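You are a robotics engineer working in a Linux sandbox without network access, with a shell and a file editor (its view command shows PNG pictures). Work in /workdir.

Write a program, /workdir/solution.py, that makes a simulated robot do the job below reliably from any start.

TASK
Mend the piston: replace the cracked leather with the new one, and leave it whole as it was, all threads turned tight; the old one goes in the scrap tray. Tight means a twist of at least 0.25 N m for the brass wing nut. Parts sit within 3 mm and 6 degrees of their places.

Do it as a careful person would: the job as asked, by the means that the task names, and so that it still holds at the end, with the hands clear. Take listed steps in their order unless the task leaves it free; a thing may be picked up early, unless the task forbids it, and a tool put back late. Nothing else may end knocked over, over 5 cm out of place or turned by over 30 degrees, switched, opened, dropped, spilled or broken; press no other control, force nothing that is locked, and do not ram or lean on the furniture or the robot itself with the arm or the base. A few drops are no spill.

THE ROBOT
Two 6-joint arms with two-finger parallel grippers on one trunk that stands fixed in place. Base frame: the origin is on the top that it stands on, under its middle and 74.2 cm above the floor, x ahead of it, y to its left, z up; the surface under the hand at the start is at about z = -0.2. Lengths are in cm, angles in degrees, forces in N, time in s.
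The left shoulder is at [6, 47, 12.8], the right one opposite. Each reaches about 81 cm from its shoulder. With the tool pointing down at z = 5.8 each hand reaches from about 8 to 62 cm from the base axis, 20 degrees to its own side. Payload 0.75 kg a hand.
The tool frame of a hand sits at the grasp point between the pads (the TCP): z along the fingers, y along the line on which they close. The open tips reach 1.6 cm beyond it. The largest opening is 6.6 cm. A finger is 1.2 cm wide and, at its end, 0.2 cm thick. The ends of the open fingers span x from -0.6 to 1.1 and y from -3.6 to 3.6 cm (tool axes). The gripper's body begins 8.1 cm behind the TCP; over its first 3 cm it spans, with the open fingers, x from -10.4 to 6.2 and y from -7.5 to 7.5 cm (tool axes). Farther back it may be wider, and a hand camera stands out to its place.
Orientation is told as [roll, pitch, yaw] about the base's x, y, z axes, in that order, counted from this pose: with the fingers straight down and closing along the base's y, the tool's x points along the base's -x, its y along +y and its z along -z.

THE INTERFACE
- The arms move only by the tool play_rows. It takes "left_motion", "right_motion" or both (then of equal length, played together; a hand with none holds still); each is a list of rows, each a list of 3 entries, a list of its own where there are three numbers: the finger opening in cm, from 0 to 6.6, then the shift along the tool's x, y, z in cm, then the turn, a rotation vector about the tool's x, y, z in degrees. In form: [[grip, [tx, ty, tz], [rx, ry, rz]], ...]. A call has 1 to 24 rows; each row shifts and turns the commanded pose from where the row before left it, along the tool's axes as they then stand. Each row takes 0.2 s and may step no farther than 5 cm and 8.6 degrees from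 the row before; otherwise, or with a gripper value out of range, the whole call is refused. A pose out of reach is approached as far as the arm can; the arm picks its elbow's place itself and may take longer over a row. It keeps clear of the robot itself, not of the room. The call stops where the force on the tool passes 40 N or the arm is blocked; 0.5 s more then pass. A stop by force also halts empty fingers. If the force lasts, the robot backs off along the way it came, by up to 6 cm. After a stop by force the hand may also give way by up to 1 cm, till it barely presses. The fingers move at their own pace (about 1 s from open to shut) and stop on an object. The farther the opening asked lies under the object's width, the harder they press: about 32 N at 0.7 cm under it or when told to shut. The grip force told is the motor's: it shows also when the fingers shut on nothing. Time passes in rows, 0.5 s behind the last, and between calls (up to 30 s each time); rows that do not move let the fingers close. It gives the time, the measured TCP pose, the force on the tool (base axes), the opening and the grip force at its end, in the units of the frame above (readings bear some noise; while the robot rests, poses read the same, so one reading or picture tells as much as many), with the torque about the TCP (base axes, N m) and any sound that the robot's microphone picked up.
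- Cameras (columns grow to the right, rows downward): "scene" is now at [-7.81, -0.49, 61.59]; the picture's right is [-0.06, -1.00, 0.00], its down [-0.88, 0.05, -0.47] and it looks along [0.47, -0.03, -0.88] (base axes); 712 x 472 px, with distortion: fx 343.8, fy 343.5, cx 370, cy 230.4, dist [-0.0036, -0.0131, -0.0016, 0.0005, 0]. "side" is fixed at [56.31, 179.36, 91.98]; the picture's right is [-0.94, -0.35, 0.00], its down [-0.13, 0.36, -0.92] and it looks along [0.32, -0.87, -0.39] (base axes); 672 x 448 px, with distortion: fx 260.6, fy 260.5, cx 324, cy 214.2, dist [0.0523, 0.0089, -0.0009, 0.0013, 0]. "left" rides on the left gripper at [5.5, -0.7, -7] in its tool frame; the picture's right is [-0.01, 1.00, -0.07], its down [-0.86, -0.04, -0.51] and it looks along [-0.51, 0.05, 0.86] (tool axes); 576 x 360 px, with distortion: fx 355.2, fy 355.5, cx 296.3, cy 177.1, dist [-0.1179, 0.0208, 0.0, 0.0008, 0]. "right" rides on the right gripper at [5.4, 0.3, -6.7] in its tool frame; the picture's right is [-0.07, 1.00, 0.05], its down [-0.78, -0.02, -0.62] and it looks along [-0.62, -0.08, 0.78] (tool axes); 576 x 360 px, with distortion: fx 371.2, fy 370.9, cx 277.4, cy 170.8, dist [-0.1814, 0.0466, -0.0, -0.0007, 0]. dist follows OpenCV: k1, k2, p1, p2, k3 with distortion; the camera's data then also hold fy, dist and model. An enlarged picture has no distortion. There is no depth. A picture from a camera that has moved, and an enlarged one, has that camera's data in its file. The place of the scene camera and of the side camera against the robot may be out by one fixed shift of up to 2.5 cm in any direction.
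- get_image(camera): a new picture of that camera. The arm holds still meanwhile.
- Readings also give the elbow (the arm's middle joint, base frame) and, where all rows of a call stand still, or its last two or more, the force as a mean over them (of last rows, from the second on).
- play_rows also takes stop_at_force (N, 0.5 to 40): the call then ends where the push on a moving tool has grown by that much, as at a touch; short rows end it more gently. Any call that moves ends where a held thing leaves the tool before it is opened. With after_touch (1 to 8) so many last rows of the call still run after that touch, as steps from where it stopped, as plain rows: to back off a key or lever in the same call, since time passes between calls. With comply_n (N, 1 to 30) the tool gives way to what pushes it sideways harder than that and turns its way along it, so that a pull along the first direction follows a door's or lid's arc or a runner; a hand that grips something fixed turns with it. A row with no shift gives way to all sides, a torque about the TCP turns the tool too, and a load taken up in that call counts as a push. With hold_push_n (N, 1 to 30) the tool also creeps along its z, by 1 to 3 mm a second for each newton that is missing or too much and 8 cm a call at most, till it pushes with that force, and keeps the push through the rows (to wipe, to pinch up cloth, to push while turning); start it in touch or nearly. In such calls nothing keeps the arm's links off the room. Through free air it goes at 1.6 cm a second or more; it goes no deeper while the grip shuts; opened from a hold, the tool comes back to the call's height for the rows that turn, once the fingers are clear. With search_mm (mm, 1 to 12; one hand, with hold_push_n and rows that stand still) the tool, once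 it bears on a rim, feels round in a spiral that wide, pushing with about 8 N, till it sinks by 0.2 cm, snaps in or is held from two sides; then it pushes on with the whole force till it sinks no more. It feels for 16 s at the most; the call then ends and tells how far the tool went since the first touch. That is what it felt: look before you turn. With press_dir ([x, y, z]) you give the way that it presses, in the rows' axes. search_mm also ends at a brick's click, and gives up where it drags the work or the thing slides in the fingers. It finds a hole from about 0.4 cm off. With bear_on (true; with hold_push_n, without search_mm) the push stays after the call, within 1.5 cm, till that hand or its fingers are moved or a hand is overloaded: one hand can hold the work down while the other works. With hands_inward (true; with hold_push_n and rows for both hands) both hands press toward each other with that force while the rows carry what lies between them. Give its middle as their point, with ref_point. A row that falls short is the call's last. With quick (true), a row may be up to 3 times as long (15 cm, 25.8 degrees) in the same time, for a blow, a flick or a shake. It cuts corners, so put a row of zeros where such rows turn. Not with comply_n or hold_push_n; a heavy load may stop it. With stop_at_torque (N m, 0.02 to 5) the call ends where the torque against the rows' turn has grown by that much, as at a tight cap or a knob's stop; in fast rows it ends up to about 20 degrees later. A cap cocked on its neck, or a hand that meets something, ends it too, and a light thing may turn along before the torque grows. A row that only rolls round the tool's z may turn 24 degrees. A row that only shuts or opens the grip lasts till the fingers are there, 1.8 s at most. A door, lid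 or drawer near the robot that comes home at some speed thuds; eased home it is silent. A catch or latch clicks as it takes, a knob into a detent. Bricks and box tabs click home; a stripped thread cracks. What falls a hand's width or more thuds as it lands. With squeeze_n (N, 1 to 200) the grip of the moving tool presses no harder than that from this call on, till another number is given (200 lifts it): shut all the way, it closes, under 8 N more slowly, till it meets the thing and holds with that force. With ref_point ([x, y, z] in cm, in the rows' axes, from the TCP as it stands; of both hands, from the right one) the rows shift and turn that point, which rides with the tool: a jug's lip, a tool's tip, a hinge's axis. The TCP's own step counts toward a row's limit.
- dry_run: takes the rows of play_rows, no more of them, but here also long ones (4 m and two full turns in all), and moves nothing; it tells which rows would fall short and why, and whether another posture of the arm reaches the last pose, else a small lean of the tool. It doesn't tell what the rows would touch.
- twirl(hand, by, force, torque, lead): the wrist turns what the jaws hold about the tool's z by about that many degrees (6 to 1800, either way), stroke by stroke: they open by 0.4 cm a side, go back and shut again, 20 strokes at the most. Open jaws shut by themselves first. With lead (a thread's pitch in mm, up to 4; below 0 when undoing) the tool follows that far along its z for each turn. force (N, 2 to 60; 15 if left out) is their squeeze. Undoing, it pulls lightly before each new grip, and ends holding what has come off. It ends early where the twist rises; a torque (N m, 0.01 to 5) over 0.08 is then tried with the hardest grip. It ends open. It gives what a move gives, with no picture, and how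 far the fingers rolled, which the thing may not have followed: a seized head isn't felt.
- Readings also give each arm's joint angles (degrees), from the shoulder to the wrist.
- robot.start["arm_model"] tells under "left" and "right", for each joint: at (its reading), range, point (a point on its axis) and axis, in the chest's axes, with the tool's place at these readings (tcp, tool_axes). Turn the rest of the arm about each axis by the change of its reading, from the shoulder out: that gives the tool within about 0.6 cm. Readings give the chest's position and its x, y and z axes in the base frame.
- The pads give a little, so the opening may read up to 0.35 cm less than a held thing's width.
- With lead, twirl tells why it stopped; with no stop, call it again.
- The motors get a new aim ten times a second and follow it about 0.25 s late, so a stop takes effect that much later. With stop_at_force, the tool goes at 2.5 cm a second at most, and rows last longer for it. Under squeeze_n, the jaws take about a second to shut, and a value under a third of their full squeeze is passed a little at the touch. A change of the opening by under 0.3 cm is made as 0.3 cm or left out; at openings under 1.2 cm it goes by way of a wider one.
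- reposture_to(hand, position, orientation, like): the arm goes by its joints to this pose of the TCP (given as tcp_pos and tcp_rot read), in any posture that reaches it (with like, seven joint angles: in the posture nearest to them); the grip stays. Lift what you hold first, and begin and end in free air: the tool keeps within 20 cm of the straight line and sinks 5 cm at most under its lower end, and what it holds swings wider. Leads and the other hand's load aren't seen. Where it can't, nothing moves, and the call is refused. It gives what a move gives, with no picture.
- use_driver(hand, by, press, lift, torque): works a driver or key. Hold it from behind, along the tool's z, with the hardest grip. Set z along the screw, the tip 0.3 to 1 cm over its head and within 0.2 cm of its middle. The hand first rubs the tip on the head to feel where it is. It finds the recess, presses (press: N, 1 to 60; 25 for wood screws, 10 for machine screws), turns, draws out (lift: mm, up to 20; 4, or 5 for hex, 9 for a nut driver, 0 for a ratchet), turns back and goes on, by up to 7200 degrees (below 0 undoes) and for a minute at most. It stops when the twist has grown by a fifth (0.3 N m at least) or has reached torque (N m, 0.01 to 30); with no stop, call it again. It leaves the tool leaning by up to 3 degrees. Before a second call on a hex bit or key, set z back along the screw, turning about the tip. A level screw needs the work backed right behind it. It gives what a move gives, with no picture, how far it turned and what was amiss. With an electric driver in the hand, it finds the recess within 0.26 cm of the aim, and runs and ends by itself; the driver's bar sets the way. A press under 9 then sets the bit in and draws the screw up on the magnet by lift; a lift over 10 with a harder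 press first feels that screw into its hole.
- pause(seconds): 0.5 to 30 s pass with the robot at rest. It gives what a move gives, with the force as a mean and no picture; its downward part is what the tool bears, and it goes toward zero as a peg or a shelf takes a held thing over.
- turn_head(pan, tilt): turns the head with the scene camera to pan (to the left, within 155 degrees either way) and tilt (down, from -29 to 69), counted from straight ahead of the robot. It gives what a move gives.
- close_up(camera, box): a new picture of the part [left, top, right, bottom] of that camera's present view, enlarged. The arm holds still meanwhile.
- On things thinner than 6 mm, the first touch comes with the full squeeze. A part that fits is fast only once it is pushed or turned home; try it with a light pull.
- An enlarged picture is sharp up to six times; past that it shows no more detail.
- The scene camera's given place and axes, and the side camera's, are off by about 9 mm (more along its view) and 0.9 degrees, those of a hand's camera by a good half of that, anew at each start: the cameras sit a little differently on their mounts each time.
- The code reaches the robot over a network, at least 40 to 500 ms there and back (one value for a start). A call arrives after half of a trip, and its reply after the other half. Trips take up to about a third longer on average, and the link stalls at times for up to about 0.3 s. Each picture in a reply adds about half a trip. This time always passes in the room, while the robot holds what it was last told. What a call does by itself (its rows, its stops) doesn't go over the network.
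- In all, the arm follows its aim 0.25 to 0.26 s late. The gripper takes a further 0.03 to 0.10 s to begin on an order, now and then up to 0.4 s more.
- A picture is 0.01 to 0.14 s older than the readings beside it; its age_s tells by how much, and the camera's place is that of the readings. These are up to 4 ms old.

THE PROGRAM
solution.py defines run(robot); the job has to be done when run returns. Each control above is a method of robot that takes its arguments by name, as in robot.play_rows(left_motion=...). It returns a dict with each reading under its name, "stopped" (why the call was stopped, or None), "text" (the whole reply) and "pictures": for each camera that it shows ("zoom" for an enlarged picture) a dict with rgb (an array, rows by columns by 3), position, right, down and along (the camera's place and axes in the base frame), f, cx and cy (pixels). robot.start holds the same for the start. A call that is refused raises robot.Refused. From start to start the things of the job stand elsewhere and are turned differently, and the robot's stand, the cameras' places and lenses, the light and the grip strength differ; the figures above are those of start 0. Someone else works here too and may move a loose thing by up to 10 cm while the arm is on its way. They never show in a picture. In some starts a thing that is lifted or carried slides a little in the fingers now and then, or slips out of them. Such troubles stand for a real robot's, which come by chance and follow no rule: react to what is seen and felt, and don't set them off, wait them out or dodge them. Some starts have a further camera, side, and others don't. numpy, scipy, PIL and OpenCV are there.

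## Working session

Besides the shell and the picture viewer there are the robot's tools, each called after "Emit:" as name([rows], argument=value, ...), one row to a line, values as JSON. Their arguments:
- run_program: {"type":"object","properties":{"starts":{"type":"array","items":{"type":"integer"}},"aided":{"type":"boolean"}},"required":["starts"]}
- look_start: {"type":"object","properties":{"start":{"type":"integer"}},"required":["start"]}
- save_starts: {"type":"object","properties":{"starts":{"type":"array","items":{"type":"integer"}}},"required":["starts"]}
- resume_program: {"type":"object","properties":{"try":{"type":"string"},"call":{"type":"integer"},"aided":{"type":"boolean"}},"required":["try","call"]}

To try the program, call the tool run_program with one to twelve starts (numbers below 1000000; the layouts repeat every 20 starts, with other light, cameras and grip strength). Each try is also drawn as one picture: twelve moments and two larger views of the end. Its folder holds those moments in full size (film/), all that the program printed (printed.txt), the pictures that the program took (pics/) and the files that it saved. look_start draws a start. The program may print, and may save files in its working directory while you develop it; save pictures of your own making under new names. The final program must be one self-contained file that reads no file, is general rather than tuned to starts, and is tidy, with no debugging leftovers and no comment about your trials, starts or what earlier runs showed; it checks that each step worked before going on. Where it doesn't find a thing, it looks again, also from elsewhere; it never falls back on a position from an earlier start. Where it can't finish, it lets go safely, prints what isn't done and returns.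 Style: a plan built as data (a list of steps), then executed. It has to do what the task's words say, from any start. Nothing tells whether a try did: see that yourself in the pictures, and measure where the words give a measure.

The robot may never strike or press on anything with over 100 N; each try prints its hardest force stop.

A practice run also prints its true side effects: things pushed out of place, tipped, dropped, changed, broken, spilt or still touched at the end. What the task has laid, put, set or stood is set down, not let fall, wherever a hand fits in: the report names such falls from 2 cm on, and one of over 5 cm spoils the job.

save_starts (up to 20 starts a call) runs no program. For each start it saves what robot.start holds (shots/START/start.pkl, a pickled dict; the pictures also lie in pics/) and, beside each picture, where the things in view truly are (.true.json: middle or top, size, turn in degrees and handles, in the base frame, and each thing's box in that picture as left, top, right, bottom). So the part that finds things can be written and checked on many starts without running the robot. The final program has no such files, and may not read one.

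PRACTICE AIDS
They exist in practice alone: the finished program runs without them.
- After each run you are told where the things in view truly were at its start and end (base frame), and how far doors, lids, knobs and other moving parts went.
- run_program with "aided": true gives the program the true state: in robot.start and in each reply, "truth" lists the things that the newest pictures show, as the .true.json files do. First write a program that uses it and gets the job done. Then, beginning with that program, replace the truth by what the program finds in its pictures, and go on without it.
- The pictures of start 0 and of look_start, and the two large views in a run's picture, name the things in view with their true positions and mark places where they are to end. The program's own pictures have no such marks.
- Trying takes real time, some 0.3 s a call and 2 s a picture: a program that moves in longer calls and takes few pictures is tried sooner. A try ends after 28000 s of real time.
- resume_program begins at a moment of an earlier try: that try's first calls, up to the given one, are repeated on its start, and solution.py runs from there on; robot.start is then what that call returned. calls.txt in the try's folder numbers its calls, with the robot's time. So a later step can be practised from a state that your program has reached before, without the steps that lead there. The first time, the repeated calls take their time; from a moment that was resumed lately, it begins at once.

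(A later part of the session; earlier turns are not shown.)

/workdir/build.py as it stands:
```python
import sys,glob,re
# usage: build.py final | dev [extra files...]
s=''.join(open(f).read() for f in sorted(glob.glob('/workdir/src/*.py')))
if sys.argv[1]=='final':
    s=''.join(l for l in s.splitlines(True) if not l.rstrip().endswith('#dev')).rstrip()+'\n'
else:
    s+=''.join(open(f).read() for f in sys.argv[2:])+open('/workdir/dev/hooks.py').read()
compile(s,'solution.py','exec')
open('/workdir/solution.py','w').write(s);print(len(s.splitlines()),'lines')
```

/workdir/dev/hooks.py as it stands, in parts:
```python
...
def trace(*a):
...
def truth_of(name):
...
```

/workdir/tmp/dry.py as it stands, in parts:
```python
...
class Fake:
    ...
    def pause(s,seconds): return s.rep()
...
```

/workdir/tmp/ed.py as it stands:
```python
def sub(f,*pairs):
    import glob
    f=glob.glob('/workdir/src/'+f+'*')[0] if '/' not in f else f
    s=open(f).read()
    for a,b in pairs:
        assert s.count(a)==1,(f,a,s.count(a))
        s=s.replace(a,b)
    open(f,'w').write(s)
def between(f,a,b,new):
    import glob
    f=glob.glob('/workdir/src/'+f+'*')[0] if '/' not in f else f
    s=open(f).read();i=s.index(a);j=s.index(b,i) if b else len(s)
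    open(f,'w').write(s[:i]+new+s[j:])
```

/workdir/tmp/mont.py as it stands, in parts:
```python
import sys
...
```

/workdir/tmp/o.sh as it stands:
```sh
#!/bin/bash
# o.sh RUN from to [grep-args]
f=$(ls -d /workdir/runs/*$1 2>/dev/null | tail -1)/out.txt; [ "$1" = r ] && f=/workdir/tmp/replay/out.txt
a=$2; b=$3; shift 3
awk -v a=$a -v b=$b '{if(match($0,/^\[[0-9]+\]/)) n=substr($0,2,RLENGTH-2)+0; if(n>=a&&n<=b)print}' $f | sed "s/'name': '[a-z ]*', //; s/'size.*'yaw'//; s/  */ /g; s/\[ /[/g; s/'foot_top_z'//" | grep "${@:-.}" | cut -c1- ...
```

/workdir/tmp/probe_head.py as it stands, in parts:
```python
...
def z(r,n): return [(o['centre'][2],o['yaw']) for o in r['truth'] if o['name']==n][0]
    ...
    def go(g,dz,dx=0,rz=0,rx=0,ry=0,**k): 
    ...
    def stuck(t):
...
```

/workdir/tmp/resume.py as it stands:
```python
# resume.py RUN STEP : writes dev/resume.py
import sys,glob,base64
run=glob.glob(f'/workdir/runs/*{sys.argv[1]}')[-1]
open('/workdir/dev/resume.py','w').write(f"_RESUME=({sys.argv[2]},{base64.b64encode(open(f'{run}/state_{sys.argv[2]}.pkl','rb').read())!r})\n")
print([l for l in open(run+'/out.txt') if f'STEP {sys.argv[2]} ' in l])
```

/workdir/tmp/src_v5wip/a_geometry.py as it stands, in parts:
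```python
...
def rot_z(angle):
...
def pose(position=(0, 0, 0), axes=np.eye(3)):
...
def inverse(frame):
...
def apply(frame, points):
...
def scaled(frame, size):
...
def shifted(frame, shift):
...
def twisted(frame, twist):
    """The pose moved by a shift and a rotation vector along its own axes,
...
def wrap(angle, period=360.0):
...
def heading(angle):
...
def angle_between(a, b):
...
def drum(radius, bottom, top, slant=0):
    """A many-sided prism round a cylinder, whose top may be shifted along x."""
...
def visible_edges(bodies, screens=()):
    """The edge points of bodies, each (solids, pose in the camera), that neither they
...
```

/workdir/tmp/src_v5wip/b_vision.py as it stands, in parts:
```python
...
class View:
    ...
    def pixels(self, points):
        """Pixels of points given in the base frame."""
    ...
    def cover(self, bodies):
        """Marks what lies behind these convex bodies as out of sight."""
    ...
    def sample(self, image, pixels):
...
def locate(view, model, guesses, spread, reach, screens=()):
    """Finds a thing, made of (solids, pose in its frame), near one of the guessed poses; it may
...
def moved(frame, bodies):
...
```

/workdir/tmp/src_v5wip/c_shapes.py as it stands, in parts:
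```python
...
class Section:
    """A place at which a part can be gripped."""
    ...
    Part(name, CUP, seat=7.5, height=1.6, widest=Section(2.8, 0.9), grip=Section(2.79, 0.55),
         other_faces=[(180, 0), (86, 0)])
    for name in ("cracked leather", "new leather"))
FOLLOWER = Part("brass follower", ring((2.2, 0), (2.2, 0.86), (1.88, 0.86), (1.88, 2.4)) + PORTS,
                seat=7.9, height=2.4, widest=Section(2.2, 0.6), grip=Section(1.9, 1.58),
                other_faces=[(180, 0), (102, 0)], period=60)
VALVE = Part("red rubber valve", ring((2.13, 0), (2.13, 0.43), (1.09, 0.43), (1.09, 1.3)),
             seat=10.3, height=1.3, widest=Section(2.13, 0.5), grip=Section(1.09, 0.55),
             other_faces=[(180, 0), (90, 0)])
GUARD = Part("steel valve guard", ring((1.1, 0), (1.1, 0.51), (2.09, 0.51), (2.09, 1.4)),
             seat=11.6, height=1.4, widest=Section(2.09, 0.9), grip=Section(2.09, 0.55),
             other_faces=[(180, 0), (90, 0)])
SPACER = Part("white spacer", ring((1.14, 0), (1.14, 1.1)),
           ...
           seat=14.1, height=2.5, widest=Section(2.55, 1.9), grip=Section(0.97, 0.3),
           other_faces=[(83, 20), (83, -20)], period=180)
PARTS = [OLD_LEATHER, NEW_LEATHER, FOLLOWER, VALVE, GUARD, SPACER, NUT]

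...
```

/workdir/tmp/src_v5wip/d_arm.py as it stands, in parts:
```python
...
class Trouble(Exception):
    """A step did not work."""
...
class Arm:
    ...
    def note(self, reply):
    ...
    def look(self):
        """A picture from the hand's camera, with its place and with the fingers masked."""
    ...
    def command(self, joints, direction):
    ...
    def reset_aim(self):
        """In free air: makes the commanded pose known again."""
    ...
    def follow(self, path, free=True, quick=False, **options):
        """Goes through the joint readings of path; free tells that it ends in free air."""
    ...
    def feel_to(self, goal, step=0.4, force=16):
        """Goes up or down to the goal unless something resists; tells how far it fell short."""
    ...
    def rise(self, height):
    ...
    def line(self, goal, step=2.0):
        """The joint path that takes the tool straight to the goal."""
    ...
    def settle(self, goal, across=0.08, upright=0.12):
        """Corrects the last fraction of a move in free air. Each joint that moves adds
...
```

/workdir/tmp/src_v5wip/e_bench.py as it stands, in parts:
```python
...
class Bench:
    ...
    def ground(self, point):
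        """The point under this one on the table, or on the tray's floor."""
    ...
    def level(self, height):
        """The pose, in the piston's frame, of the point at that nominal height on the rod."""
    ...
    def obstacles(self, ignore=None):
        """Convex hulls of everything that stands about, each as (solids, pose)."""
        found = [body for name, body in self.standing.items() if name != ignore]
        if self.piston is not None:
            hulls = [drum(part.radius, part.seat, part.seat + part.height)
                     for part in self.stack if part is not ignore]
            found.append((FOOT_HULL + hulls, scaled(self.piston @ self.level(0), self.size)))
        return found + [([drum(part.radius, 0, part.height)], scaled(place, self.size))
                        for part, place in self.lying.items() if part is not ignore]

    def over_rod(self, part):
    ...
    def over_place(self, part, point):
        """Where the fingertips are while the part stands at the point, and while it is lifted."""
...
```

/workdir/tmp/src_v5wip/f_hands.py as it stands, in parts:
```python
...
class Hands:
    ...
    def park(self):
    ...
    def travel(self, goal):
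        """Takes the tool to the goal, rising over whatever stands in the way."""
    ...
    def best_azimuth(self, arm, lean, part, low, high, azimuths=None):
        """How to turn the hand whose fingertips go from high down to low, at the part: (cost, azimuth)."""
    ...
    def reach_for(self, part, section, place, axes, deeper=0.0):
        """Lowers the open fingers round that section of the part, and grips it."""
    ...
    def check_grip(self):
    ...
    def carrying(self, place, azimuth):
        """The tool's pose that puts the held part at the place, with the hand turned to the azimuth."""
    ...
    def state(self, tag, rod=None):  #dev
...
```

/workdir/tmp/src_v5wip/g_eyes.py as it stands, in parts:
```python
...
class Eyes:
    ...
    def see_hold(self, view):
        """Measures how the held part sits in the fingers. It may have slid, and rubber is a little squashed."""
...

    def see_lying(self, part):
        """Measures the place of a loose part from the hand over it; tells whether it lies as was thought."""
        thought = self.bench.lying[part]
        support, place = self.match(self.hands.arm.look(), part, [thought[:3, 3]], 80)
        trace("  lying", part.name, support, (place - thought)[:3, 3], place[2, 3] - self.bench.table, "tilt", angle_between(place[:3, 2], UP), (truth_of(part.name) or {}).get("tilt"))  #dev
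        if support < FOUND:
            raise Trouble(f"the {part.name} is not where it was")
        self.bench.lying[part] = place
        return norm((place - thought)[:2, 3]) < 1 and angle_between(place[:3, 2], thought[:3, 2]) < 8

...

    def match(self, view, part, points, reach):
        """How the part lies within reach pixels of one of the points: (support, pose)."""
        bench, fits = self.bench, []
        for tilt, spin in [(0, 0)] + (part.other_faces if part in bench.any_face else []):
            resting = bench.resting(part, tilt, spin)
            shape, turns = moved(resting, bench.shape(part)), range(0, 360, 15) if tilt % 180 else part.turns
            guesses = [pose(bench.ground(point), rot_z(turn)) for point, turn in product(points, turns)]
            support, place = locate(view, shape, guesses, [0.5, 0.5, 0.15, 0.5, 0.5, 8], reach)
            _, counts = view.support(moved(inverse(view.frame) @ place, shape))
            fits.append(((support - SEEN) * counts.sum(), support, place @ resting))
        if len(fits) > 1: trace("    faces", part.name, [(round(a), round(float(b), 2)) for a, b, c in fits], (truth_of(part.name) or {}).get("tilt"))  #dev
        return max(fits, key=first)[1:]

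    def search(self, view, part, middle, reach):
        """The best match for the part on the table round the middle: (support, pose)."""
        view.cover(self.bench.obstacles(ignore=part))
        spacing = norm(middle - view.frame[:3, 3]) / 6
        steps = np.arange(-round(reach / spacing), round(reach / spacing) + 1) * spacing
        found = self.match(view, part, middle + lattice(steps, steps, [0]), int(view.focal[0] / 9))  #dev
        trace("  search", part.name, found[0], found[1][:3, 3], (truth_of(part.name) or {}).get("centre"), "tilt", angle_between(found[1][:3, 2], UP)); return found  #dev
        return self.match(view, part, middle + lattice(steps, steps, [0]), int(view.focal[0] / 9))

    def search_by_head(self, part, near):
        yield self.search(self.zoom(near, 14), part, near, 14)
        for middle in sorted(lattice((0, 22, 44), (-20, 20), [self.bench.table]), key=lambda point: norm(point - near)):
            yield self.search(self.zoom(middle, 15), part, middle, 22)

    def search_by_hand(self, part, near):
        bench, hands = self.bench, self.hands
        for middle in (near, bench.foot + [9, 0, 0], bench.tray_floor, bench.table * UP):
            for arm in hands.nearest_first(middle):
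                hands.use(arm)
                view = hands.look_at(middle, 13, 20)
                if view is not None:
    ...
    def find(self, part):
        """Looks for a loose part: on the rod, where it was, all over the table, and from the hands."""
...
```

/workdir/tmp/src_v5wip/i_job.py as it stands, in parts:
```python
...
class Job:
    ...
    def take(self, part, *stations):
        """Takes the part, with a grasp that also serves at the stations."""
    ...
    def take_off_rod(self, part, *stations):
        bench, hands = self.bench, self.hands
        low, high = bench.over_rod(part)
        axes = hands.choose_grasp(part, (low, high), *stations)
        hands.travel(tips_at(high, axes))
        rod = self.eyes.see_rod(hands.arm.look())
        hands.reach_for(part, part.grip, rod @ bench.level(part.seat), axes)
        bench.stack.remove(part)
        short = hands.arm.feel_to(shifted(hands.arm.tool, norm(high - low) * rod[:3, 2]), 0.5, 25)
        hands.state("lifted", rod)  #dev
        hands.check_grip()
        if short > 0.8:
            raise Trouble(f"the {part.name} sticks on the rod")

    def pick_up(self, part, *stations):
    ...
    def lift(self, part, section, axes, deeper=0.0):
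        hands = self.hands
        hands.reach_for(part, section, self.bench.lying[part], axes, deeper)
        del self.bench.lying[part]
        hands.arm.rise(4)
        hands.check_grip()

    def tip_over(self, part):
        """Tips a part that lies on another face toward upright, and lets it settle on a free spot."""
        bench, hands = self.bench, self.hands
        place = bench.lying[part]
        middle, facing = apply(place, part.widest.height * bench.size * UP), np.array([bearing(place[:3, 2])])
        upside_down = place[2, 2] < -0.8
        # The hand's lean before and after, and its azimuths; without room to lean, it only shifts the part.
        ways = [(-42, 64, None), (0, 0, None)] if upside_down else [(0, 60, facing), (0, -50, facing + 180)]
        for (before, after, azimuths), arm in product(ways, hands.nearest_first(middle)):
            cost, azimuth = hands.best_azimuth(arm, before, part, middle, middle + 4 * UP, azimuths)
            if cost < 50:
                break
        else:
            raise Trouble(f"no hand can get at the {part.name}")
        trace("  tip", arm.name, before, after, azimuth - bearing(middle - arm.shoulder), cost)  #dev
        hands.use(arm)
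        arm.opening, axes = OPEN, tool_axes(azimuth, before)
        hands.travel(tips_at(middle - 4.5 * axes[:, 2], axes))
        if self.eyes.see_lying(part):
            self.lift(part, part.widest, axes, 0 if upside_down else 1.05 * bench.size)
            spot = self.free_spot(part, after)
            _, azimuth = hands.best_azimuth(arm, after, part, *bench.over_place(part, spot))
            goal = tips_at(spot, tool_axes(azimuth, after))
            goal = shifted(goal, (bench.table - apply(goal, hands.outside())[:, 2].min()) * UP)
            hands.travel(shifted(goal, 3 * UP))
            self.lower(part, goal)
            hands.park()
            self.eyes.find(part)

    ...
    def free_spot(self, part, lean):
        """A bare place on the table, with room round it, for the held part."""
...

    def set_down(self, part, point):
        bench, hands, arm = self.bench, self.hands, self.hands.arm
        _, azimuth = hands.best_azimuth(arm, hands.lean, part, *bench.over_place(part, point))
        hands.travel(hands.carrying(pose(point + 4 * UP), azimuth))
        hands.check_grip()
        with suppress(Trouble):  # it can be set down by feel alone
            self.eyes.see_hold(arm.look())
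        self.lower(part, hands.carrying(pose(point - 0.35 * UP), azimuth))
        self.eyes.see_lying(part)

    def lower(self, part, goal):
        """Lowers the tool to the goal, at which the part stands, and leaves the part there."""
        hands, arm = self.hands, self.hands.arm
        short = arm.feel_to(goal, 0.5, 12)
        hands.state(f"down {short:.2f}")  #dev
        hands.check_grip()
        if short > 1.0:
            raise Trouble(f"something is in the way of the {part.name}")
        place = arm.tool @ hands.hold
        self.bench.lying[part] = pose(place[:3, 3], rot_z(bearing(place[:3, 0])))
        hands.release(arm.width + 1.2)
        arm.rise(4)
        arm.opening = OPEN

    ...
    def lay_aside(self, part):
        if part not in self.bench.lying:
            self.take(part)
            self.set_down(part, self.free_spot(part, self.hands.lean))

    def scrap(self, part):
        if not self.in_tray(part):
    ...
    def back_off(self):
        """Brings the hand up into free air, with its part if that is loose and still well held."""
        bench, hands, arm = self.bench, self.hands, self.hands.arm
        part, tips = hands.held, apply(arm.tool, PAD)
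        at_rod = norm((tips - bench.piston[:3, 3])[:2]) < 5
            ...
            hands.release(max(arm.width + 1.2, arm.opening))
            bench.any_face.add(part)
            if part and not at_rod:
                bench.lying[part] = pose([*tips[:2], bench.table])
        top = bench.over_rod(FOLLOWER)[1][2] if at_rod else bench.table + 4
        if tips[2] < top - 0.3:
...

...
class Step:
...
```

```bash
cd /workdir && tmp/o.sh 023_start23 0 40 | head -60; cat tmp/show.py; cat tmp/replay.py
```

```text
[0] STEP 9 _x red rubber valve 484.2
[5] leaflet 0.309 [36.93 -0.14 -0.04] -20.0
[5] tray 0.506 [20.28 -18.62 -0.04] 88.35 [12.24 10.9 3.39]
[6] faces new leather [(166, 0.88), (42, 0.54), (10, 0.4)] 0
[6] search new leather 0.882 [3.3 22.1 0.11] [3.3, 22.1, 0.7] tilt 0.62
[7] faces brass follower [(122, 0.78), (29, 0.49), (13, 0.38)] 0
[7] search brass follower 0.777 [18.1 24.66 -0.1 ] [18.1, 24.7, 1.1] tilt 0.118
[8] faces red rubber valve [(13, 0.41), (4, 0.35), (-1, 0.29)] 21
[8] search red rubber valve 0.406 [22.09 6.53 -0.08] [22.0, 6.3, 1.2] tilt 0.384
[9] faces red rubber valve [(16, 0.43), (-13, 0.18), (4, 0.34)] 21
[9] search red rubber valve 0.428 [22.1 6.51 -0.08] [22.0, 6.3, 1.2] tilt 0.362
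[10] faces red rubber valve [(-16, 0.19), (-10, 0.2), (-11, 0.19)] 21
[10] search red rubber valve 0.197 [56.03 23.89 1.22] [22.0, 6.3, 1.2] tilt 179.815
[11] faces red rubber valve [(-32, 0.12), (0, 0.3), (-6, 0.14)] 21
[11] search red rubber valve 0.297 [17.26 -2.38 1.21] [22.0, 6.3, 1.2] tilt 179.966
[12] faces red rubber valve [(0, 0.0), (0, 0.0), (19, 0.43)] 21
[12] search red rubber valve 0.428 [-0.15 14.59 1.97] [22.0, 6.3, 1.2] tilt 87.491
[13] faces red rubber valve [(-34, 0.11), (-19, 0.15), (-13, 0.18)] 21
[13] search red rubber valve 0.178 [31.48 -5.5 2.04] [22.0, 6.3, 1.2] tilt 90.027
[14] faces red rubber valve [(-29, 0.13), (3, 0.4), (14, 0.4)] 21
[14] search red rubber valve 0.397 [-1.51 -26.44 2. ] [22.0, 6.3, 1.2] tilt 87.64
[15] faces steel valve guard [(26, 0.81), (9, 0.36), (6, 0.38)] 180
[15] search steel valve guard 0.808 [32.08 14.55 -0.1 ] [32.7, 14.7, 0.6] tilt 0.073
[16] faces white spacer [(49, 0.86), (3, 0.34)] 0
[16] search white spacer 0.858 [20.9 17.95 -0.05] [21.0, 17.9, 0.5] tilt 0.198
[17] faces brass wing nut [(-14, 0.21), (2, 0.31), (-1, 0.26)] 124
[17] search brass wing nut 0.313 [25.53 17.92 0.96] [27.3, 17.2, 0.8] tilt 82.708
[18] faces brass wing nut [(-11, 0.22), (4, 0.33), (-1, 0.24)] 124
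[18] search brass wing nut 0.331 [25.35 17.76 0.97] [27.3, 17.2, 0.8] tilt 82.777
[19] faces brass wing nut [(-12, 0.21), (-19, 0.14), (-14, 0.2)] 124
[19] search brass wing nut 0.214 [28.24 18.3 -0.06] [27.3, 17.2, 0.8] tilt 0.087
[20] faces brass wing nut [(-11, 0.23), (9, 0.6), (0, 0.0)] 124
[20] search brass wing nut 0.596 [15.51 24.22 0.97] [27.3, 17.2, 0.8] tilt 83.021
[21] faces brass wing nut [(-28, 0.12), (0, 0.29), (-2, 0.26)] 124
[21] search brass wing nut 0.289 [14.79 -25.13 1.39] [27.3, 17.2, 0.8] tilt 82.974
[22] faces brass wing nut [(-25, 0.12), (-20, 0.16), (-25, 0.12)] 124
[22] search brass wing nut 0.165 [30.58 -28.97 0.94] [27.3, 17.2, 0.8] tilt 83.006
[23] faces brass wing nut [(-23, 0.12), (-15, 0.18), (9, 0.38)] 124
[23] search brass wing nut 0.379 [-2.81 -32.03 0.97] [27.3, 17.2, 0.8] tilt 83.153
[23] grasp right 0 0.0 16.796
[24] travel [20.45 1.02 18.33] 1 0.0 -0.046 2.5
[25] free right False 73.68 41.8 43.4 -2.511 94.824 -1.833 3.112 7.844 -7.473 0.015 0.244 -0.035 0.288 -0.298 -0.644 0.115 -0.09 0.132 0.158 -0.063 0.219 0.126 -0.136 0.1
[26] rod 0.58 503 [0.04 0.09 0. -0.32 -0.04 -0.26]
[27] free right False 73.791 42.472 56.727 -2.338 81.027 -1.646 0.096 0.768 4.505 0.051 -5.28 0.101 0.125 -0.28 0.107 -0.057 -0.33 0.055 0.127 -0.027 -0.072 -0.047 -0.113
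[28] free right False 73.827 42.533 56.64 -2.23 80.858 -1.62 0.0 0.0 0.0 0.233 -0.205 0.0 -0.043 -1.524 -0.253 0.234 -0.276 -0.059 -0.036 -0.061 0.087 0.126 -0.035 -0.026
[28] settle 1 [0.35 0.19 -0.23 -0.19 0.02 0.04]
[29] free right False 73.907 43.111 58.514 -2.452 78.397 -1.602 0.07 0.391 1.456 -0.119 -1.865 0.045 0.019 -0.937 0.172 0.051 -0.212 0.007 0.011 -0.086 0.034 0.068 0.035 
[29] settle 0 [0.34 0.09 -0.48 0.08 0.02 -0.03]
[30] gripped cracked leather 2.694 [0.03 -0.05 0.47] 19.3
[31] lifted [0.11 -0.01 17.58] w 5.21 F [-2.4, -6.5, -3.5] T 0.02 spin -2 t 591.9
[31] travel [20.46 -18.28 6.48] 4 0.0 -0.158 1.288
[32] free right False 63.798 13.659 108.955 -2.148 57.606 -1.952 0.0 4.031 6.711 0.021 -10.783 -0.053 -0.068 0.001 0.22 0.064 -0.387 -0.067 -0.042 0.008 0.079 0.044 -0.15
[33] hold 0.631 [-0.01 -0.02 -0.14 -0.25 -0.15 -0.06] 0.999 tips in part [0.05 0.01 0.61] tilt 0.3 0 1
[34] down 0.30 [21.07 -19.3 1.04] w 5.21 F [-1.9, -2.5, 11.5] T -0.06 spin -2 t 599.4
[36] free right False 63.392 13.317 109.203 -1.659 57.415 -2.215 0.0 -3.545 -2.489 -0.057 6.064 0.098 -0.06 -1.666 -1.056 0.002 0.401 -0.101 -0.045 0.246 -0.225 -0.003 0.
[37] lying cracked leather 0.59 [-0.02 0.04 0.05] 0.447 tilt 0.158 0
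[37] travel [19.76 -31.14 25.82] 1 0.0 -0.2 1.424
[38] free right False 49.407 -19.1 101.327 -2.46 92.896 -1.813 -3.213 -7.578 -1.799 -0.17 8.307 0.135 0.099 -1.132 -0.655 0.054 0.072 0.162 0.317 0.176 0.224 0.076 -0.141
[39] leaflet 0.309 [36.93 -0.14 -0.04] -20.0
[39] tray 0.56 [20.94 -19.24 -0.04] 89.249 [12.53 11.24 2.13]
import sys,glob;sys.path.insert(0,'/workdir/tmp')
from mont import mont
from PIL import Image
import numpy as np
# show.py run cols scale calls...   (c=crop)
run=glob.glob(f'/workdir/runs/*{sys.argv[1]}')[-1] if sys.argv[1]!='r' else '/workdir/tmp/replay'
cols=int(sys.argv[2]);sc=sys.argv[3];crop=sc.endswith('c');sc=float(sc.rstrip('c'))
fs=sorted(glob.glob(run+'/s0*.jpg')+glob.glob(run+'/s1*.jpg'));num=lambda f:int(f.split('/')[-1][1:5])
sel=[]
for a in sys.argv[4:]:
    lo,hi=(a.split('-')*2)[:2];sel+=[f for f in fs if int(lo)<=num(f)<=int(hi)]
ims=[np.array(Image.open(f)) for f in sel or fs]
if crop: ims=[i[0:620,280:880] for i in ims]
mont(ims,'/workdir/tmp/a.jpg',cols,sc);print(len(ims))
# replay.py RUN : runs the current solution.py on the logged replies
import sys,glob,pickle,os,shutil
run=glob.glob(f'/workdir/runs/*{sys.argv[1]}')[-1]
L=pickle.load(open(run+'/log.pkl','rb'))
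class Done(BaseException): pass
class Fake:
    class Refused(Exception): pass
    start=L[0][2];i=0
    def __getattr__(s,n):
        def call(**k):
            s.i+=1
            if s.i>=len(L) or s.i>int((sys.argv+[9999])[2]): raise Done
            if L[s.i][0]!=n: print('diverged at',s.i,n,L[s.i][0]);raise Done
            if 'refused' in L[s.i][2]: raise s.Refused(L[s.i][2]['refused'])
            return L[s.i][2]
        return call
g={'__name__':'__main__'};exec(compile(open('/workdir/solution.py').read(),'solution.py','exec'),g)
shutil.rmtree('/workdir/tmp/replay',True);os.makedirs('/workdir/tmp/replay');g['_DIR']='/workdir/tmp/replay'
try: g['run'](Fake())
except Done: pass
```

```bash
cd /workdir && python - <<'E'
import glob,cv2,numpy as np
fs=sorted(glob.glob('runs/023_start23/s0015*'))[:2]+sorted(glob.glob('runs/023_start23/s0008*'))[:1]
ims=[cv2.imread(f) for f in fs]; print(ims[0].shape)
cv2.imwrite('tmp/a.jpg',np.hstack([ims[0][200:800,300:1000],ims[1][200:800,300:1000]]))
E
```

```text
(950, 1424, 3)
```

View /workdir/tmp/a.jpg

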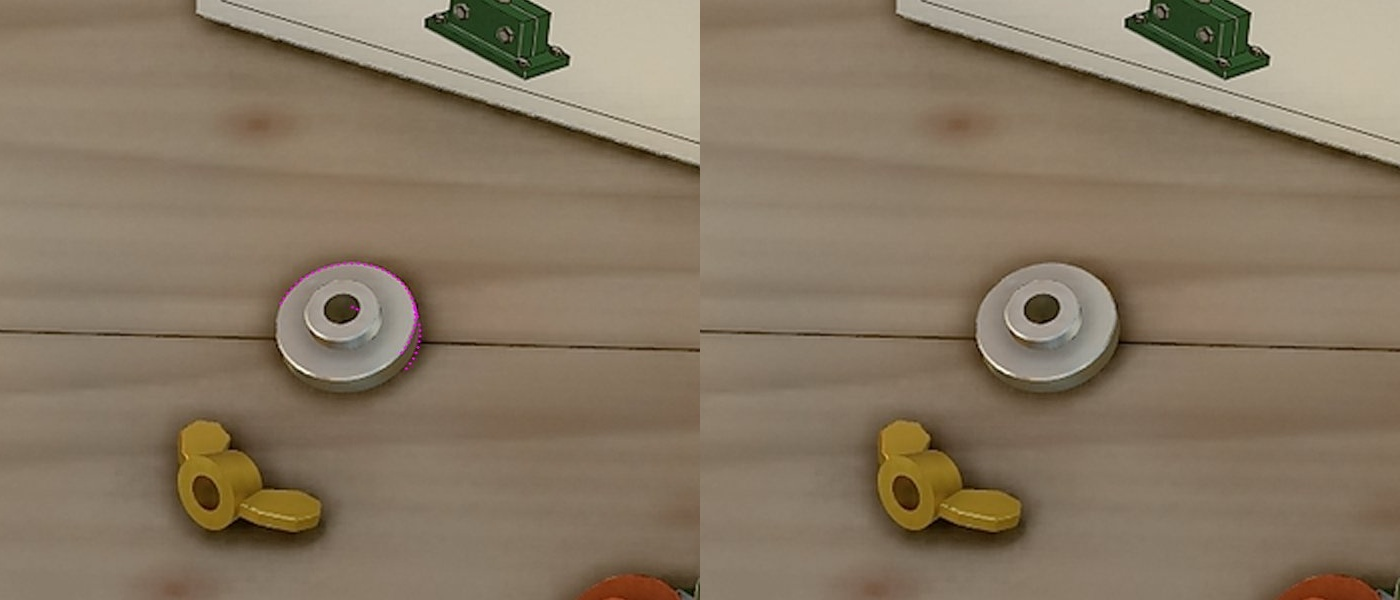

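```bash
cd /workdir/tmp && python - <<'E'
from ed import *
sub('c_',
("other_faces=[(180, 0), (86, 0)])","other_faces=[(20, 0), (86, 0), (180, 0)])"),
("grip=Section(1.9, 1.58),\n                other_faces=[(180, 0), (102, 0)]","grip=Section(1.9, 1.65),\n                other_faces=[(102, 0), (180, 0)]"),
("grip=Section(1.09, 0.55),\n             other_faces=[(180, 0), (90, 0)]","grip=Section(1.09, 0.55),\n             other_faces=[(20, 0), (90, 0), (180, 0)]"),
("grip=Section(2.09, 0.55),\n             other_faces=[(180, 0), (90, 0)]","grip=Section(2.09, 0.55),\n             other_faces=[(90, 0), (180, 0)]"),
("other_faces=[(83, 20), (83, -20)]","other_faces=[(85, 0), (124, 0)]"),
("PARTS = [OLD_LEATHER, NEW_LEATHER, FOLLOWER,","LEATHERS = [OLD_LEATHER, NEW_LEATHER]\nPARTS = [*LEATHERS, FOLLOWER,"))
sub('e_',
("""        return found + [([drum(part.radius, 0, part.height)], scaled(place, self.size))
                        for part, place in self.lying.items() if part is not ignore]
""","""        return found + [self.hull(part, place) for part, place in self.lying.items() if part is not ignore]

    def hull(self, part, place):
        return [drum(part.radius, 0, part.height)], scaled(place, self.size)
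"""))
between('g_',"    def match(self","    def search(self",'''    def match(self, view, part, points, reach):
        """How the part lies within reach pixels of one of the points: (support, pose)."""
        for _ in LEATHERS:  # these have one shape, so their shade has to tell them apart
            support, place = self.match_shape(view, part, points, reach)
            if part not in LEATHERS or self.is_dark(view, place) == (part is OLD_LEATHER):
                return support, place
            view.cover([self.bench.hull(part, place)])
        return 0.0, place

    def match_shape(self, view, part, points, reach):
        bench, fits = self.bench, []
        for tilt, spin in [(0, 0)] + (part.other_faces if part in bench.any_face else []):
            resting = bench.resting(part, tilt, spin)
            shape = moved(resting, bench.shape(part))
            turns, rock = (range(0, 360, 15), 4) if tilt % 180 else (part.turns, 0.5)
            guesses = [pose(bench.ground(point), rot_z(turn)) for point, turn in product(points, turns)]
            support, place = locate(view, shape, guesses, [0.5, 0.5, 0.15, rock, rock, 8], reach)
            bodies = moved(inverse(view.frame) @ place, shape)
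            evidence = (support - SEEN - 0.08 * (tilt > 0)) * view.support(bodies)[1].sum()
            fits.append((evidence, SEEN + evidence / max(len(visible_edges(bodies)[0]), 1), place @ resting))
        if len(fits) > 1: trace("    faces", part.name, [(round(a), round(float(b), 2)) for a, b, c in fits], (truth_of(part.name) or {}).get("tilt"))  #dev
        return max(fits, key=first)[1:]

    @staticmethod
    def is_dark(view, place):
        """Whether the leather at the place is far darker than what lies round it."""
        middle, circle = apply(place, 0.8 * UP), heading(np.arange(0.0, 360, 10))[None]
        inside, around = (np.median(view.sample(view.rgb, view.pixels(middle + circle @ axes.T))[..., 0])
                          for axes in (1.5 * place[:3, :3], 4 * view.frame[:3, :3]))
        trace("    shade", inside, around, inside / max(around, 1))  #dev
        return inside < 0.58 * around

''')
sub('g_',
("    def see_lying(self, part):",'''    def see_clinging(self, view, part):
        """Whether the part hangs under the held one, as it sat on the rod."""
        bench, hands = self.bench, self.hands
        held = hands.arm.tool @ hands.hold
        under = held @ pose((part.seat - hands.held.seat) * bench.size * UP)
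        support, _ = locate(view, bench.shape(part), [under], [0.05, 0.05, 0.05, 0.5, 0.5, 0.5], 0,
                            moved(held, bench.shape(hands.held)))
        trace("  clinging", support, (truth_of(part.name) or {}).get("centre"))  #dev
        return support > SEEN

    def see_lying(self, part):'''))
sub('i_',
("""        hands.reach_for(part, part.grip, rod @ bench.level(part.seat), axes)
        bench.stack.remove(part)
""","""        bench.stack.remove(part)
        hands.reach_for(part, part.grip, rod @ bench.level(part.seat), axes)
"""),
("""        upside_down = place[2, 2] < -0.8
        # The hand's lean before and after, and its azimuths; without room to lean, it only shifts the part.
        ways = [(-42, 64, None), (0, 0, None)] if upside_down else [(0, 60, facing), (0, -50, facing + 180)]
""","""        tilt = angle_between(place[:3, 2], UP)
        # Each way: the hand's lean before and after, and its azimuths. Without room to lean it only shifts the part.
        if tilt > 145:
            deeper, ways = 0, [(-42, 64, None), (0, 0, None)]
        else:
            deeper = min((middle - bench.ground(middle))[2] - 0.1, 1)
            ways = [(min(100 - tilt, 0), 62, facing), (max(tilt - 90, 0), -50, facing + 180)]
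"""),
("axes, 0 if upside_down else 1.05 * bench.size)","axes, deeper)"),
("""            bench.any_face.add(part)
            if part and not at_rod:
                bench.lying[part] = pose([*tips[:2], bench.table])
""","""            if part:
                bench.any_face.add(part)
            if part and not at_rod:
                bench.lying[part] = pose([*tips[:2], bench.table])
"""),
("""            self.take(part)
            self.set_down(""","""            self.take(part)
            if part is FOLLOWER:
                self.peel_off(OLD_LEATHER)
            self.set_down("""))
between('i_',"    def set_down(self","    def lower(self",'''    def hover(self, point):
        """Carries the held part over the point; gives the hand's azimuth and a picture from there."""
        hands = self.hands
        _, azimuth = hands.best_azimuth(hands.arm, hands.lean, hands.held, *self.bench.over_place(hands.held, point))
        hands.travel(hands.carrying(pose(point + 4 * UP), azimuth))
        hands.check_grip()
        view = hands.arm.look()
        with suppress(Trouble):  # it can be set down by feel alone
            self.eyes.see_hold(view)
        return azimuth, view

    def peel_off(self, leather):
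        """Where the leather clings to the held part, presses its edge on the table till it lies flat."""
        bench, hands = self.bench, self.hands
        spot = self.free_spot(hands.held, hands.lean)
        for tilt, push in ((15, 0.6), (-15, 1.0), (20, 1.4), (-20, 1.8)):
            azimuth, view = self.hover(spot)
            if not self.eyes.see_clinging(view, leather):
                return
            bench.stack.clear()
            bench.lying[leather] = pose(spot)
            height = 0.4 + hands.held.radius * np.sin(np.radians(abs(tilt))) - push
            goal = pose(spot + height * UP, rot(tilt * heading(azimuth))) @ hands.carrying(np.eye(4), azimuth)
            hands.arm.follow(hands.arm.line(shifted(goal, (1.5 + push) * UP)))
            hands.arm.feel_to(goal)
            hands.state("peeled")  #dev
            hands.arm.rise(3)
        raise Trouble(f"the {leather.name} clings to the {hands.held.name}")

    def set_down(self, part, point):
        azimuth, _ = self.hover(point)
        self.lower(part, self.hands.carrying(pose(point - 0.35 * UP), azimuth))
        self.eyes.see_lying(part)

''')
E
cd .. && cp dev/resume.py dev/resume_flip.py && python tmp/resume.py 025_start43 8 && cat > dev/x_cling.py <<'E'

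def _T(p): return np.array(truth_of(p.name)['centre'])
def _x(self, part):
    bench,hands=self.bench,self.hands
    r=self.robot.pause(seconds=0.5)
    for a in hands.arms: a.note(r); a.aim=a.command(a.joints,np.zeros(6))
    arm=hands.arm; arm.opening=0
    for p,xy in ((VALVE,(10.9,19)),(GUARD,(31.6,12.9)),(SPACER,(10.7,10.1)),(NUT,(21.3,14.5))): bench.lying[p]=pose([*xy,bench.table])
    hands.held,hands.section=FOLLOWER,FOLLOWER.grip; bench.stack.remove(FOLLOWER)
    hands.hold=pose(PAD+1.5*UP,TOOL_DOWN@rot_z(-18)); arm.reset_aim()
    self.lay_aside(FOLLOWER)
    # stick them again on the table
    for rep in range(10):
        self.eyes.find(OLD_LEATHER) if rep==0 and not hands.park() else 0
        self.pick_up(FOLLOWER); arm=hands.arm
        P=bench.lying.pop(OLD_LEATHER)[:3,3]
        az,v=self.hover(P)
        g=hands.carrying(pose(P+2*UP),az); arm.follow(arm.line(g))
        for k in range(2):
            arm.look(); d=(_T(OLD_LEATHER)-_T(FOLLOWER))*[1,1,0]
            g=twisted(shifted(arm.tool,d),[0,0,0,0,0,-wrap(truth_of(OLD_LEATHER.name)['yaw']-truth_of(FOLLOWER.name)['yaw'],9)])
            arm.follow(arm.line(g)); arm.settle(g)
        arm.feel_to(shifted(g,-3*UP),0.4,14); hands.state('pressed')
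        arm.look(); trace('YAWS',truth_of(OLD_LEATHER.name)['yaw'],truth_of(FOLLOWER.name)['yaw'],_T(OLD_LEATHER)-_T(FOLLOWER))
        arm.rise(4); arm.look(); trace('STUCK',_T(OLD_LEATHER)[2]>2)
        if _T(OLD_LEATHER)[2]<2: bench.lying[OLD_LEATHER]=pose(P)
        self.lay_aside(FOLLOWER)
    self.scrap(OLD_LEATHER)
    raise SystemExit
PLAN[7]=Step("x",_x,(VALVE,))
ATTEMPTS=1
E
python build.py dev dev/resume.py dev/x_cling.py
```

```text
['[130] STEP 8 lay_aside brass follower 297.8\n']
1957 lines
```

Emit:
resume_program(try="024_start43", call=134, aided=true)

```text
start 43: the program ran to its end; ended at 339 s after 16 calls; force stops 0; side effects: none; picture: runs/036_start43/film.png
truly, at the start (base frame, cm): new leather middle [9.0, -9.3, 0.7], turned -129.0 degrees; brass follower middle [20.5, 0.6, 8.8], turned -92.0 degrees; red rubber valve middle [20.5, 0.6, 10.6], turned -92.0 degrees; steel valve guard middle [20.5, 0.6, 11.9], turned -92.0 degrees; white spacer middle [20.5, 0.6, 13.1], turned -92.0 degrees; brass wing nut middle [20.5, 0.6, 14.9], turned -92.0 degrees; cracked leather middle [20.5, 0.6, 8.0], turned -92.0 degrees; scrap tray top [20.8, -19.2, 0.3], turned -91.0 degrees; scrap tray middle [20.8, -19.2, 1.4], turned -91.0 degrees; piston leaflet middle [46.2, -0.8, 12.3], turned -110.0 degrees
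truly, at the end (base frame, cm): new leather middle [9.0, -9.3, 0.7], turned -129.0 degrees; brass follower middle [18.5, 25.0, 1.1], turned -82.0 degrees; red rubber valve middle [10.9, 19.0, 0.5], turned -99.0 degrees; steel valve guard middle [31.6, 12.9, 0.6], turned -72.0 degrees; white spacer middle [10.7, 10.1, 0.5], turned -101.0 degrees; brass wing nut middle [21.3, 14.5, 1.1], turned -88.0 degrees; cracked leather middle [28.8, 22.2, 0.7], turned -68.0 degrees; scrap tray top [20.8, -19.2, 0.3], turned -91.0 degrees; scrap tray middle [20.8, -19.2, 1.4], turned -91.0 degrees; piston leaflet middle [46.2, -0.8, 12.3], turned -110.0 degrees
 line 1308, in match_shape
    for tilt, spin in [(0, 0)] + (part.other_faces if part in bench.any_face else []):
                                                              ^^^^^^^^^^^^^^
AttributeError: 'Bench' object has no attribute 'any_face'
```

```bash
cd /workdir && tmp/o.sh 036_start43 0 999 -E 'cling|peel|YAWS|STUCK|TROUBLE|STOPPED|Error|line|END|pressed|shade'
```

```text
[4] clinging 0.629 [29.0, 22.1, 4.0]
[6] peeled [29.66 22.88 2.24] w 3.68 F [-1.0, 3.2, 8.7] T 0.12 spin -20 t 322.1
[9] clinging 0.199 [28.8, 22.2, 0.7]
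[12] STOPPED play_rows stopped in row 12 (left hand): the force on the tool changed by as much as was asked; the commanded pose now lies on the row's line, as far along a
 File "solution.py", line 1952, in run
 File "solution.py", line 1857, in run
 File "solution.py", line 1814, in attempt
 File "solution.py", line 1873, in _x
 File "solution.py", line 1738, in lay_aside
 File "solution.py", line 1676, in set_down
 File "solution.py", line 1288, in see_lying
 File "solution.py", line 1300, in match
 File "solution.py", line 1308, in match_shape
AttributeError: 'Bench' object has no attribute 'any_face'
[16] END calls 17 pics 4 clock 338.1 cpu 1.326
```

```bash
cd /workdir && sed -i 's/    arm=hands.arm; arm.opening=0/    arm=hands.arm; arm.opening=0; bench.any_face=set()/' dev/x_cling.py && python build.py dev dev/resume.py dev/x_cling.py
```

```text
1957 lines
```

Emit:
resume_program(try="024_start43", call=134, aided=true)

```text
start 43: the program ran to its end; ended at 721 s after 262 calls; force stops 0; side effects: pp follower is still touched; picture: runs/037_start43/film.png
truly, at the start (base frame, cm): new leather middle [9.0, -9.3, 0.7], turned -129.0 degrees; brass follower middle [20.5, 0.6, 8.8], turned -92.0 degrees; red rubber valve middle [20.5, 0.6, 10.6], turned -92.0 degrees; steel valve guard middle [20.5, 0.6, 11.9], turned -92.0 degrees; white spacer middle [20.5, 0.6, 13.1], turned -92.0 degrees; brass wing nut middle [20.5, 0.6, 14.9], turned -92.0 degrees; cracked leather middle [20.5, 0.6, 8.0], turned -92.0 degrees; scrap tray top [20.8, -19.2, 0.3], turned -91.0 degrees; scrap tray middle [20.8, -19.2, 1.4], turned -91.0 degrees; piston leaflet middle [46.2, -0.8, 12.3], turned -110.0 degrees
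truly, at the end (base frame, cm): new leather middle [9.0, -9.3, 0.7], turned -129.0 degrees; brass follower middle [19.5, 31.5, 24.4], turned -86.0 degrees; red rubber valve middle [10.9, 19.0, 0.5], turned -99.0 degrees; steel valve guard middle [31.6, 12.9, 0.6], turned -72.0 degrees; white spacer middle [10.7, 10.1, 0.5], turned -101.0 degrees; brass wing nut middle [21.3, 14.5, 1.1], turned -88.0 degrees; cracked leather middle [19.5, 31.6, 23.6], turned -77.0 degrees; scrap tray top [20.8, -19.2, 0.3], turned -91.0 degrees; scrap tray middle [20.8, -19.2, 1.4], turned -91.0 degrees; piston leaflet middle [46.2, -0.8, 12.3], turned -110.0 degrees
x: the cracked leather clings to the brass follower
Not done: x; put the cracked leather in the tray; put on the new leather; put on the brass follower; put on the red rubber valve; put on the steel valve guard; put on the white spacer; screw the wing nut on tight; check that the cracked leather is still in the tray; take the hands away
```

```bash
cd /workdir && tmp/o.sh 037_start43 0 999 -E 'cling|peel|YAWS|STUCK|TROUBLE|Error|END|shade' | cut -c1-100
```

```text
[4] clinging 0.626 [29.0, 22.1, 4.0]
[6] peeled [29.74 22.87 2.33] w 3.68 F [-0.8, 4.4, 9.4] T 0.04 spin -20 t 322.0
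[9] clinging 0.209 [28.9, 22.0, 0.7]
[18] shade 24.5 93.5 0.262
[19] shade 26.0 95.5 0.272
[20] shade 24.0 83.5 0.287
[21] shade 18.5 20.0 0.925
[21] shade 86.0 100.5 0.856
[22] shade 105.0 95.0 1.105
[22] shade 95.5 93.0 1.027
[23] shade 94.0 95.0 0.989
[23] shade 85.0 87.0 0.977
[24] shade 100.0 88.0 1.136
[24] shade 95.0 101.5 0.936
[42] YAWS -71.0 -72.0 [0. 0. -0.8]
[45] STUCK False
[47] clinging 0.204 [29.0, 21.9, 0.7]
[70] YAWS -71.0 -71.0 [-0.1 0.1 -0.8]
[73] STUCK False
[75] clinging 0.205 [29.1, 21.9, 0.7]
[96] YAWS -70.0 -71.0 [-0.1 0.1 -0.8]
[99] STUCK False
[101] clinging 0.218 [29.1, 21.9, 0.7]
[125] YAWS -75.0 -87.0 [-0.1 0.2 -0.8]
[128] STUCK False
[130] clinging 0.211 [29.1, 21.8, 0.7]
[152] YAWS -76.0 -85.0 [0. 0. -0.8]
[155] STUCK False
[157] clinging 0.221 [29.0, 21.9, 0.7]
[179] YAWS -76.0 -85.0 [-0.1 0. -0.8]
[182] STUCK False
[184] clinging 0.224 [29.1, 21.7, 0.7]
[207] YAWS -76.0 -85.0 [0.1 0. -0.8]
[210] STUCK True
[212] clinging 0.622 [29.0, 22.3, 4.3]
[214] peeled [29.73 22.81 2.34] w 3.52 F [-1.3, 2.9, 10.4] T -0.01 spin -21 t 633.7
[217] clinging 0.619 [29.0, 22.2, 4.3]
[219] peeled [30.19 23.1 1.98] w 3.54 F [-2.6, 2.0, 11.5] T 0.05 spin 21 t 643.2
[222] clinging 0.587 [28.9, 22.3, 4.6]
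[225] peeled [29.87 22.59 1.96] w 3.52 F [-1.1, -0.9, 6.7] T 0.01 spin -29 t 654.5
[229] clinging 0.563 [29.0, 22.2, 4.6]
[232] peeled [30.43 23.16 2.02] w 3.52 F [-0.8, 0.4, 0.8] T 0.04 spin 30 t 666.8
[234] TROUBLE the cracked leather clings to the brass follower
[236] clinging 0.498 [18.6, 25.2, 4.3]
[238] peeled [19.05 25.69 1.82] w 3.52 F [1.0, -0.9, 3.0] T 0.0 spin -30 t 677.7
[242] clinging 0.517 [18.6, 25.1, 4.3]
[245] peeled [19.6 25.92 1.86] w 3.52 F [1.2, 0.6, 8.9] T 0.0 spin 31 t 689.6
[249] clinging 0.502 [18.5, 25.2, 4.2]
[252] peeled [19.08 25.54 2. ] w 3.52 F [-1.2, -0.8, 7.9] T 0.02 spin -41 t 701.5
[256] clinging 0.474 [18.6, 25.2, 4.3]
[259] peeled [19.68 25.97 2.05] w 3.52 F [-0.2, 2.8, 9.3] T 0.13 spin 41 t 715.4
[262] END calls 263 pics 79 clock 721.0 cpu 20.261
```

```bash
cd /workdir && sed -n '344,349p' runs/037_start43/calls.txt; cp tmp/probe_head.py solution.py && cat >> solution.py <<'E'
    def say(t): r=R[0]; print(t,r['left_force'][2],[(o['tilt'],o['yaw'],o['centre'][2]) for o in R[0]['truth'] if o['name'] in('cracked leather','brass follower')])
    def apart(): return z(R[0],'brass follower')[0]-z(R[0],'cracked leather')[0]>1.3
    def press(f):
        for i in range(30):
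            if R[0]['left_force'][2]>f: break
            go(0,-0.3)
    def up():
        while z(R[0],'brass follower')[0]<3.2: go(0,0.8)
        say('up'); return apart()
    def tilt(a): [go(0,0,rx=a/3) for i in range(3)]
    go(0,-1.5); tilt(15); press(9); say('tilted'); go(0,0,rz=14); say('twisted')
    if up(): return
    tilt(-15); press(14); say('flat 14'); go(0,0,rz=-14); say('twisted')
    if up(): return
    press(24); say('flat 24'); go(0,0,rz=14); say('twisted')
    if up(): return
    tilt(15); press(24); say('tilted 24')
    if up(): return
    press(24); go(0,0,rz=-14); say('tilted 24 twisted')
    if up(): return
E
```

```text
344 626.2 s get_image
345 628.1 s play_rows
346 628.5 s get_image
347 631.0 s play_rows
348 633.7 s play_rows
349 635.5 s play_rows
```

Emit:
resume_program(try="037_start43", call=346, aided=true)

```text
start 43: the program ran to its end; ended at 738 s after 95 calls; force stops 1, the hardest at 40 N; side effects: pp follower is still touched; picture: runs/038_start43/film.png
truly, at the start (base frame, cm): new leather middle [9.0, -9.3, 0.7], turned -129.0 degrees; brass follower middle [20.5, 0.6, 8.8], turned -92.0 degrees; red rubber valve middle [20.5, 0.6, 10.6], turned -92.0 degrees; steel valve guard middle [20.5, 0.6, 11.9], turned -92.0 degrees; white spacer middle [20.5, 0.6, 13.1], turned -92.0 degrees; brass wing nut middle [20.5, 0.6, 14.9], turned -92.0 degrees; cracked leather middle [20.5, 0.6, 8.0], turned -92.0 degrees; scrap tray top [20.8, -19.2, 0.3], turned -91.0 degrees; scrap tray middle [20.8, -19.2, 1.4], turned -91.0 degrees; piston leaflet middle [46.2, -0.8, 12.3], turned -110.0 degrees
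truly, at the end (base frame, cm): new leather middle [9.0, -9.3, 0.7], turned -129.0 degrees; brass follower middle [28.6, 22.2, 3.8], turned -97.0 degrees; red rubber valve middle [10.9, 19.0, 0.5], turned -99.0 degrees; steel valve guard middle [31.6, 12.9, 0.6], turned -72.0 degrees; white spacer middle [10.7, 10.1, 0.5], turned -101.0 degrees; brass wing nut middle [21.3, 14.5, 1.1], turned -88.0 degrees; cracked leather middle [28.0, 21.9, 0.7], turned -89.0 degrees; scrap tray top [20.8, -19.2, 0.3], turned -91.0 degrees; scrap tray middle [20.8, -19.2, 1.4], turned -91.0 degrees; piston leaflet middle [46.2, -0.8, 12.3], turned -110.0 degrees
tilted 10.0 [(13, -83.0, 2.0), (13, -74.0, 1.2)]
twisted 7.9 [(10, -98.0, 1.9), (10, -89.0, 1.1)]
up -5.1 [(14, -98.0, 3.9), (14, -89.0, 3.1)]
flat 14 21.4 [(0, -97.0, 1.5), (0, -88.0, 0.7)]
twisted 14.2 [(0, -85.0, 1.5), (0, -76.0, 0.7)]
up -6.0 [(2, -83.0, 3.8), (2, -74.0, 3.1)]
flat 24 28.5 [(0, -83.0, 1.5), (0, -74.0, 0.7)]
twisted 12.0 [(1, -95.0, 1.5), (1, -86.0, 0.7)]
up -4.9 [(2, -97.0, 3.8), (2, -88.0, 3.1)]
tilted 24 28.4 [(14, -97.0, 2.0), (13, -88.0, 1.2)]
up -6.7 [(14, -97.0, 3.8), (0, -89.0, 0.7)]
```

```bash
cd /workdir && cp tmp/probe_head.py solution.py && cat >> solution.py <<'E'
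    say('start'); go(0,0,squeeze_n=3); say('light'); go(0,0,rz=5); say('twisted'); go(0,0,squeeze_n=20); say('firm'); print(R[0]['left_grasp_force'],R[0]['clock']); stuck('lift')
E
```

```text
(no output)
```

Emit:
resume_program(try="024_start43", call=132, aided=true)

```text
start 43: the program ran to its end; ended at 310 s after 4 calls; force stops 0; side effects: pp follower is still touched; picture: runs/039_start43/film.png
truly, at the start (base frame, cm): new leather middle [9.0, -9.3, 0.7], turned -129.0 degrees; brass follower middle [20.5, 0.6, 8.8], turned -92.0 degrees; red rubber valve middle [20.5, 0.6, 10.6], turned -92.0 degrees; steel valve guard middle [20.5, 0.6, 11.9], turned -92.0 degrees; white spacer middle [20.5, 0.6, 13.1], turned -92.0 degrees; brass wing nut middle [20.5, 0.6, 14.9], turned -92.0 degrees; cracked leather middle [20.5, 0.6, 8.0], turned -92.0 degrees; scrap tray top [20.8, -19.2, 0.3], turned -91.0 degrees; scrap tray middle [20.8, -19.2, 1.4], turned -91.0 degrees; piston leaflet middle [46.2, -0.8, 12.3], turned -110.0 degrees
truly, at the end (base frame, cm): new leather middle [9.0, -9.3, 0.7], turned -129.0 degrees; brass follower middle [20.5, 0.7, 9.8], turned -96.0 degrees; red rubber valve middle [10.9, 19.0, 0.5], turned -99.0 degrees; steel valve guard middle [31.6, 12.9, 0.6], turned -72.0 degrees; white spacer middle [10.7, 10.1, 0.5], turned -101.0 degrees; brass wing nut middle [21.3, 14.5, 1.1], turned -88.0 degrees; cracked leather middle [20.5, 0.6, 8.0], turned -96.0 degrees; scrap tray top [20.8, -19.2, 0.3], turned -91.0 degrees; scrap tray middle [20.8, -19.2, 1.4], turned -91.0 degrees; piston leaflet middle [46.2, -0.8, 12.3], turned -110.0 degrees
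start 10.61 [1.1, -2.1, 2.0] (8.8, -92.0) (8.0, -92.0)
light 10.52 [-1.6, 1.0, 0.4] (8.8, -92.0) (8.0, -92.0)
twisted 10.52 [-1.2, 1.2, -0.5] (8.8, -96.0) (8.0, -95.0)
firm 10.52 [-0.4, 1.9, 0.4] (8.8, -96.0) (8.0, -95.0)
18.4 307.8
lift 11.54 [0.5, 2.1, -6.1] (9.8, -96.0) (8.0, -96.0)
```

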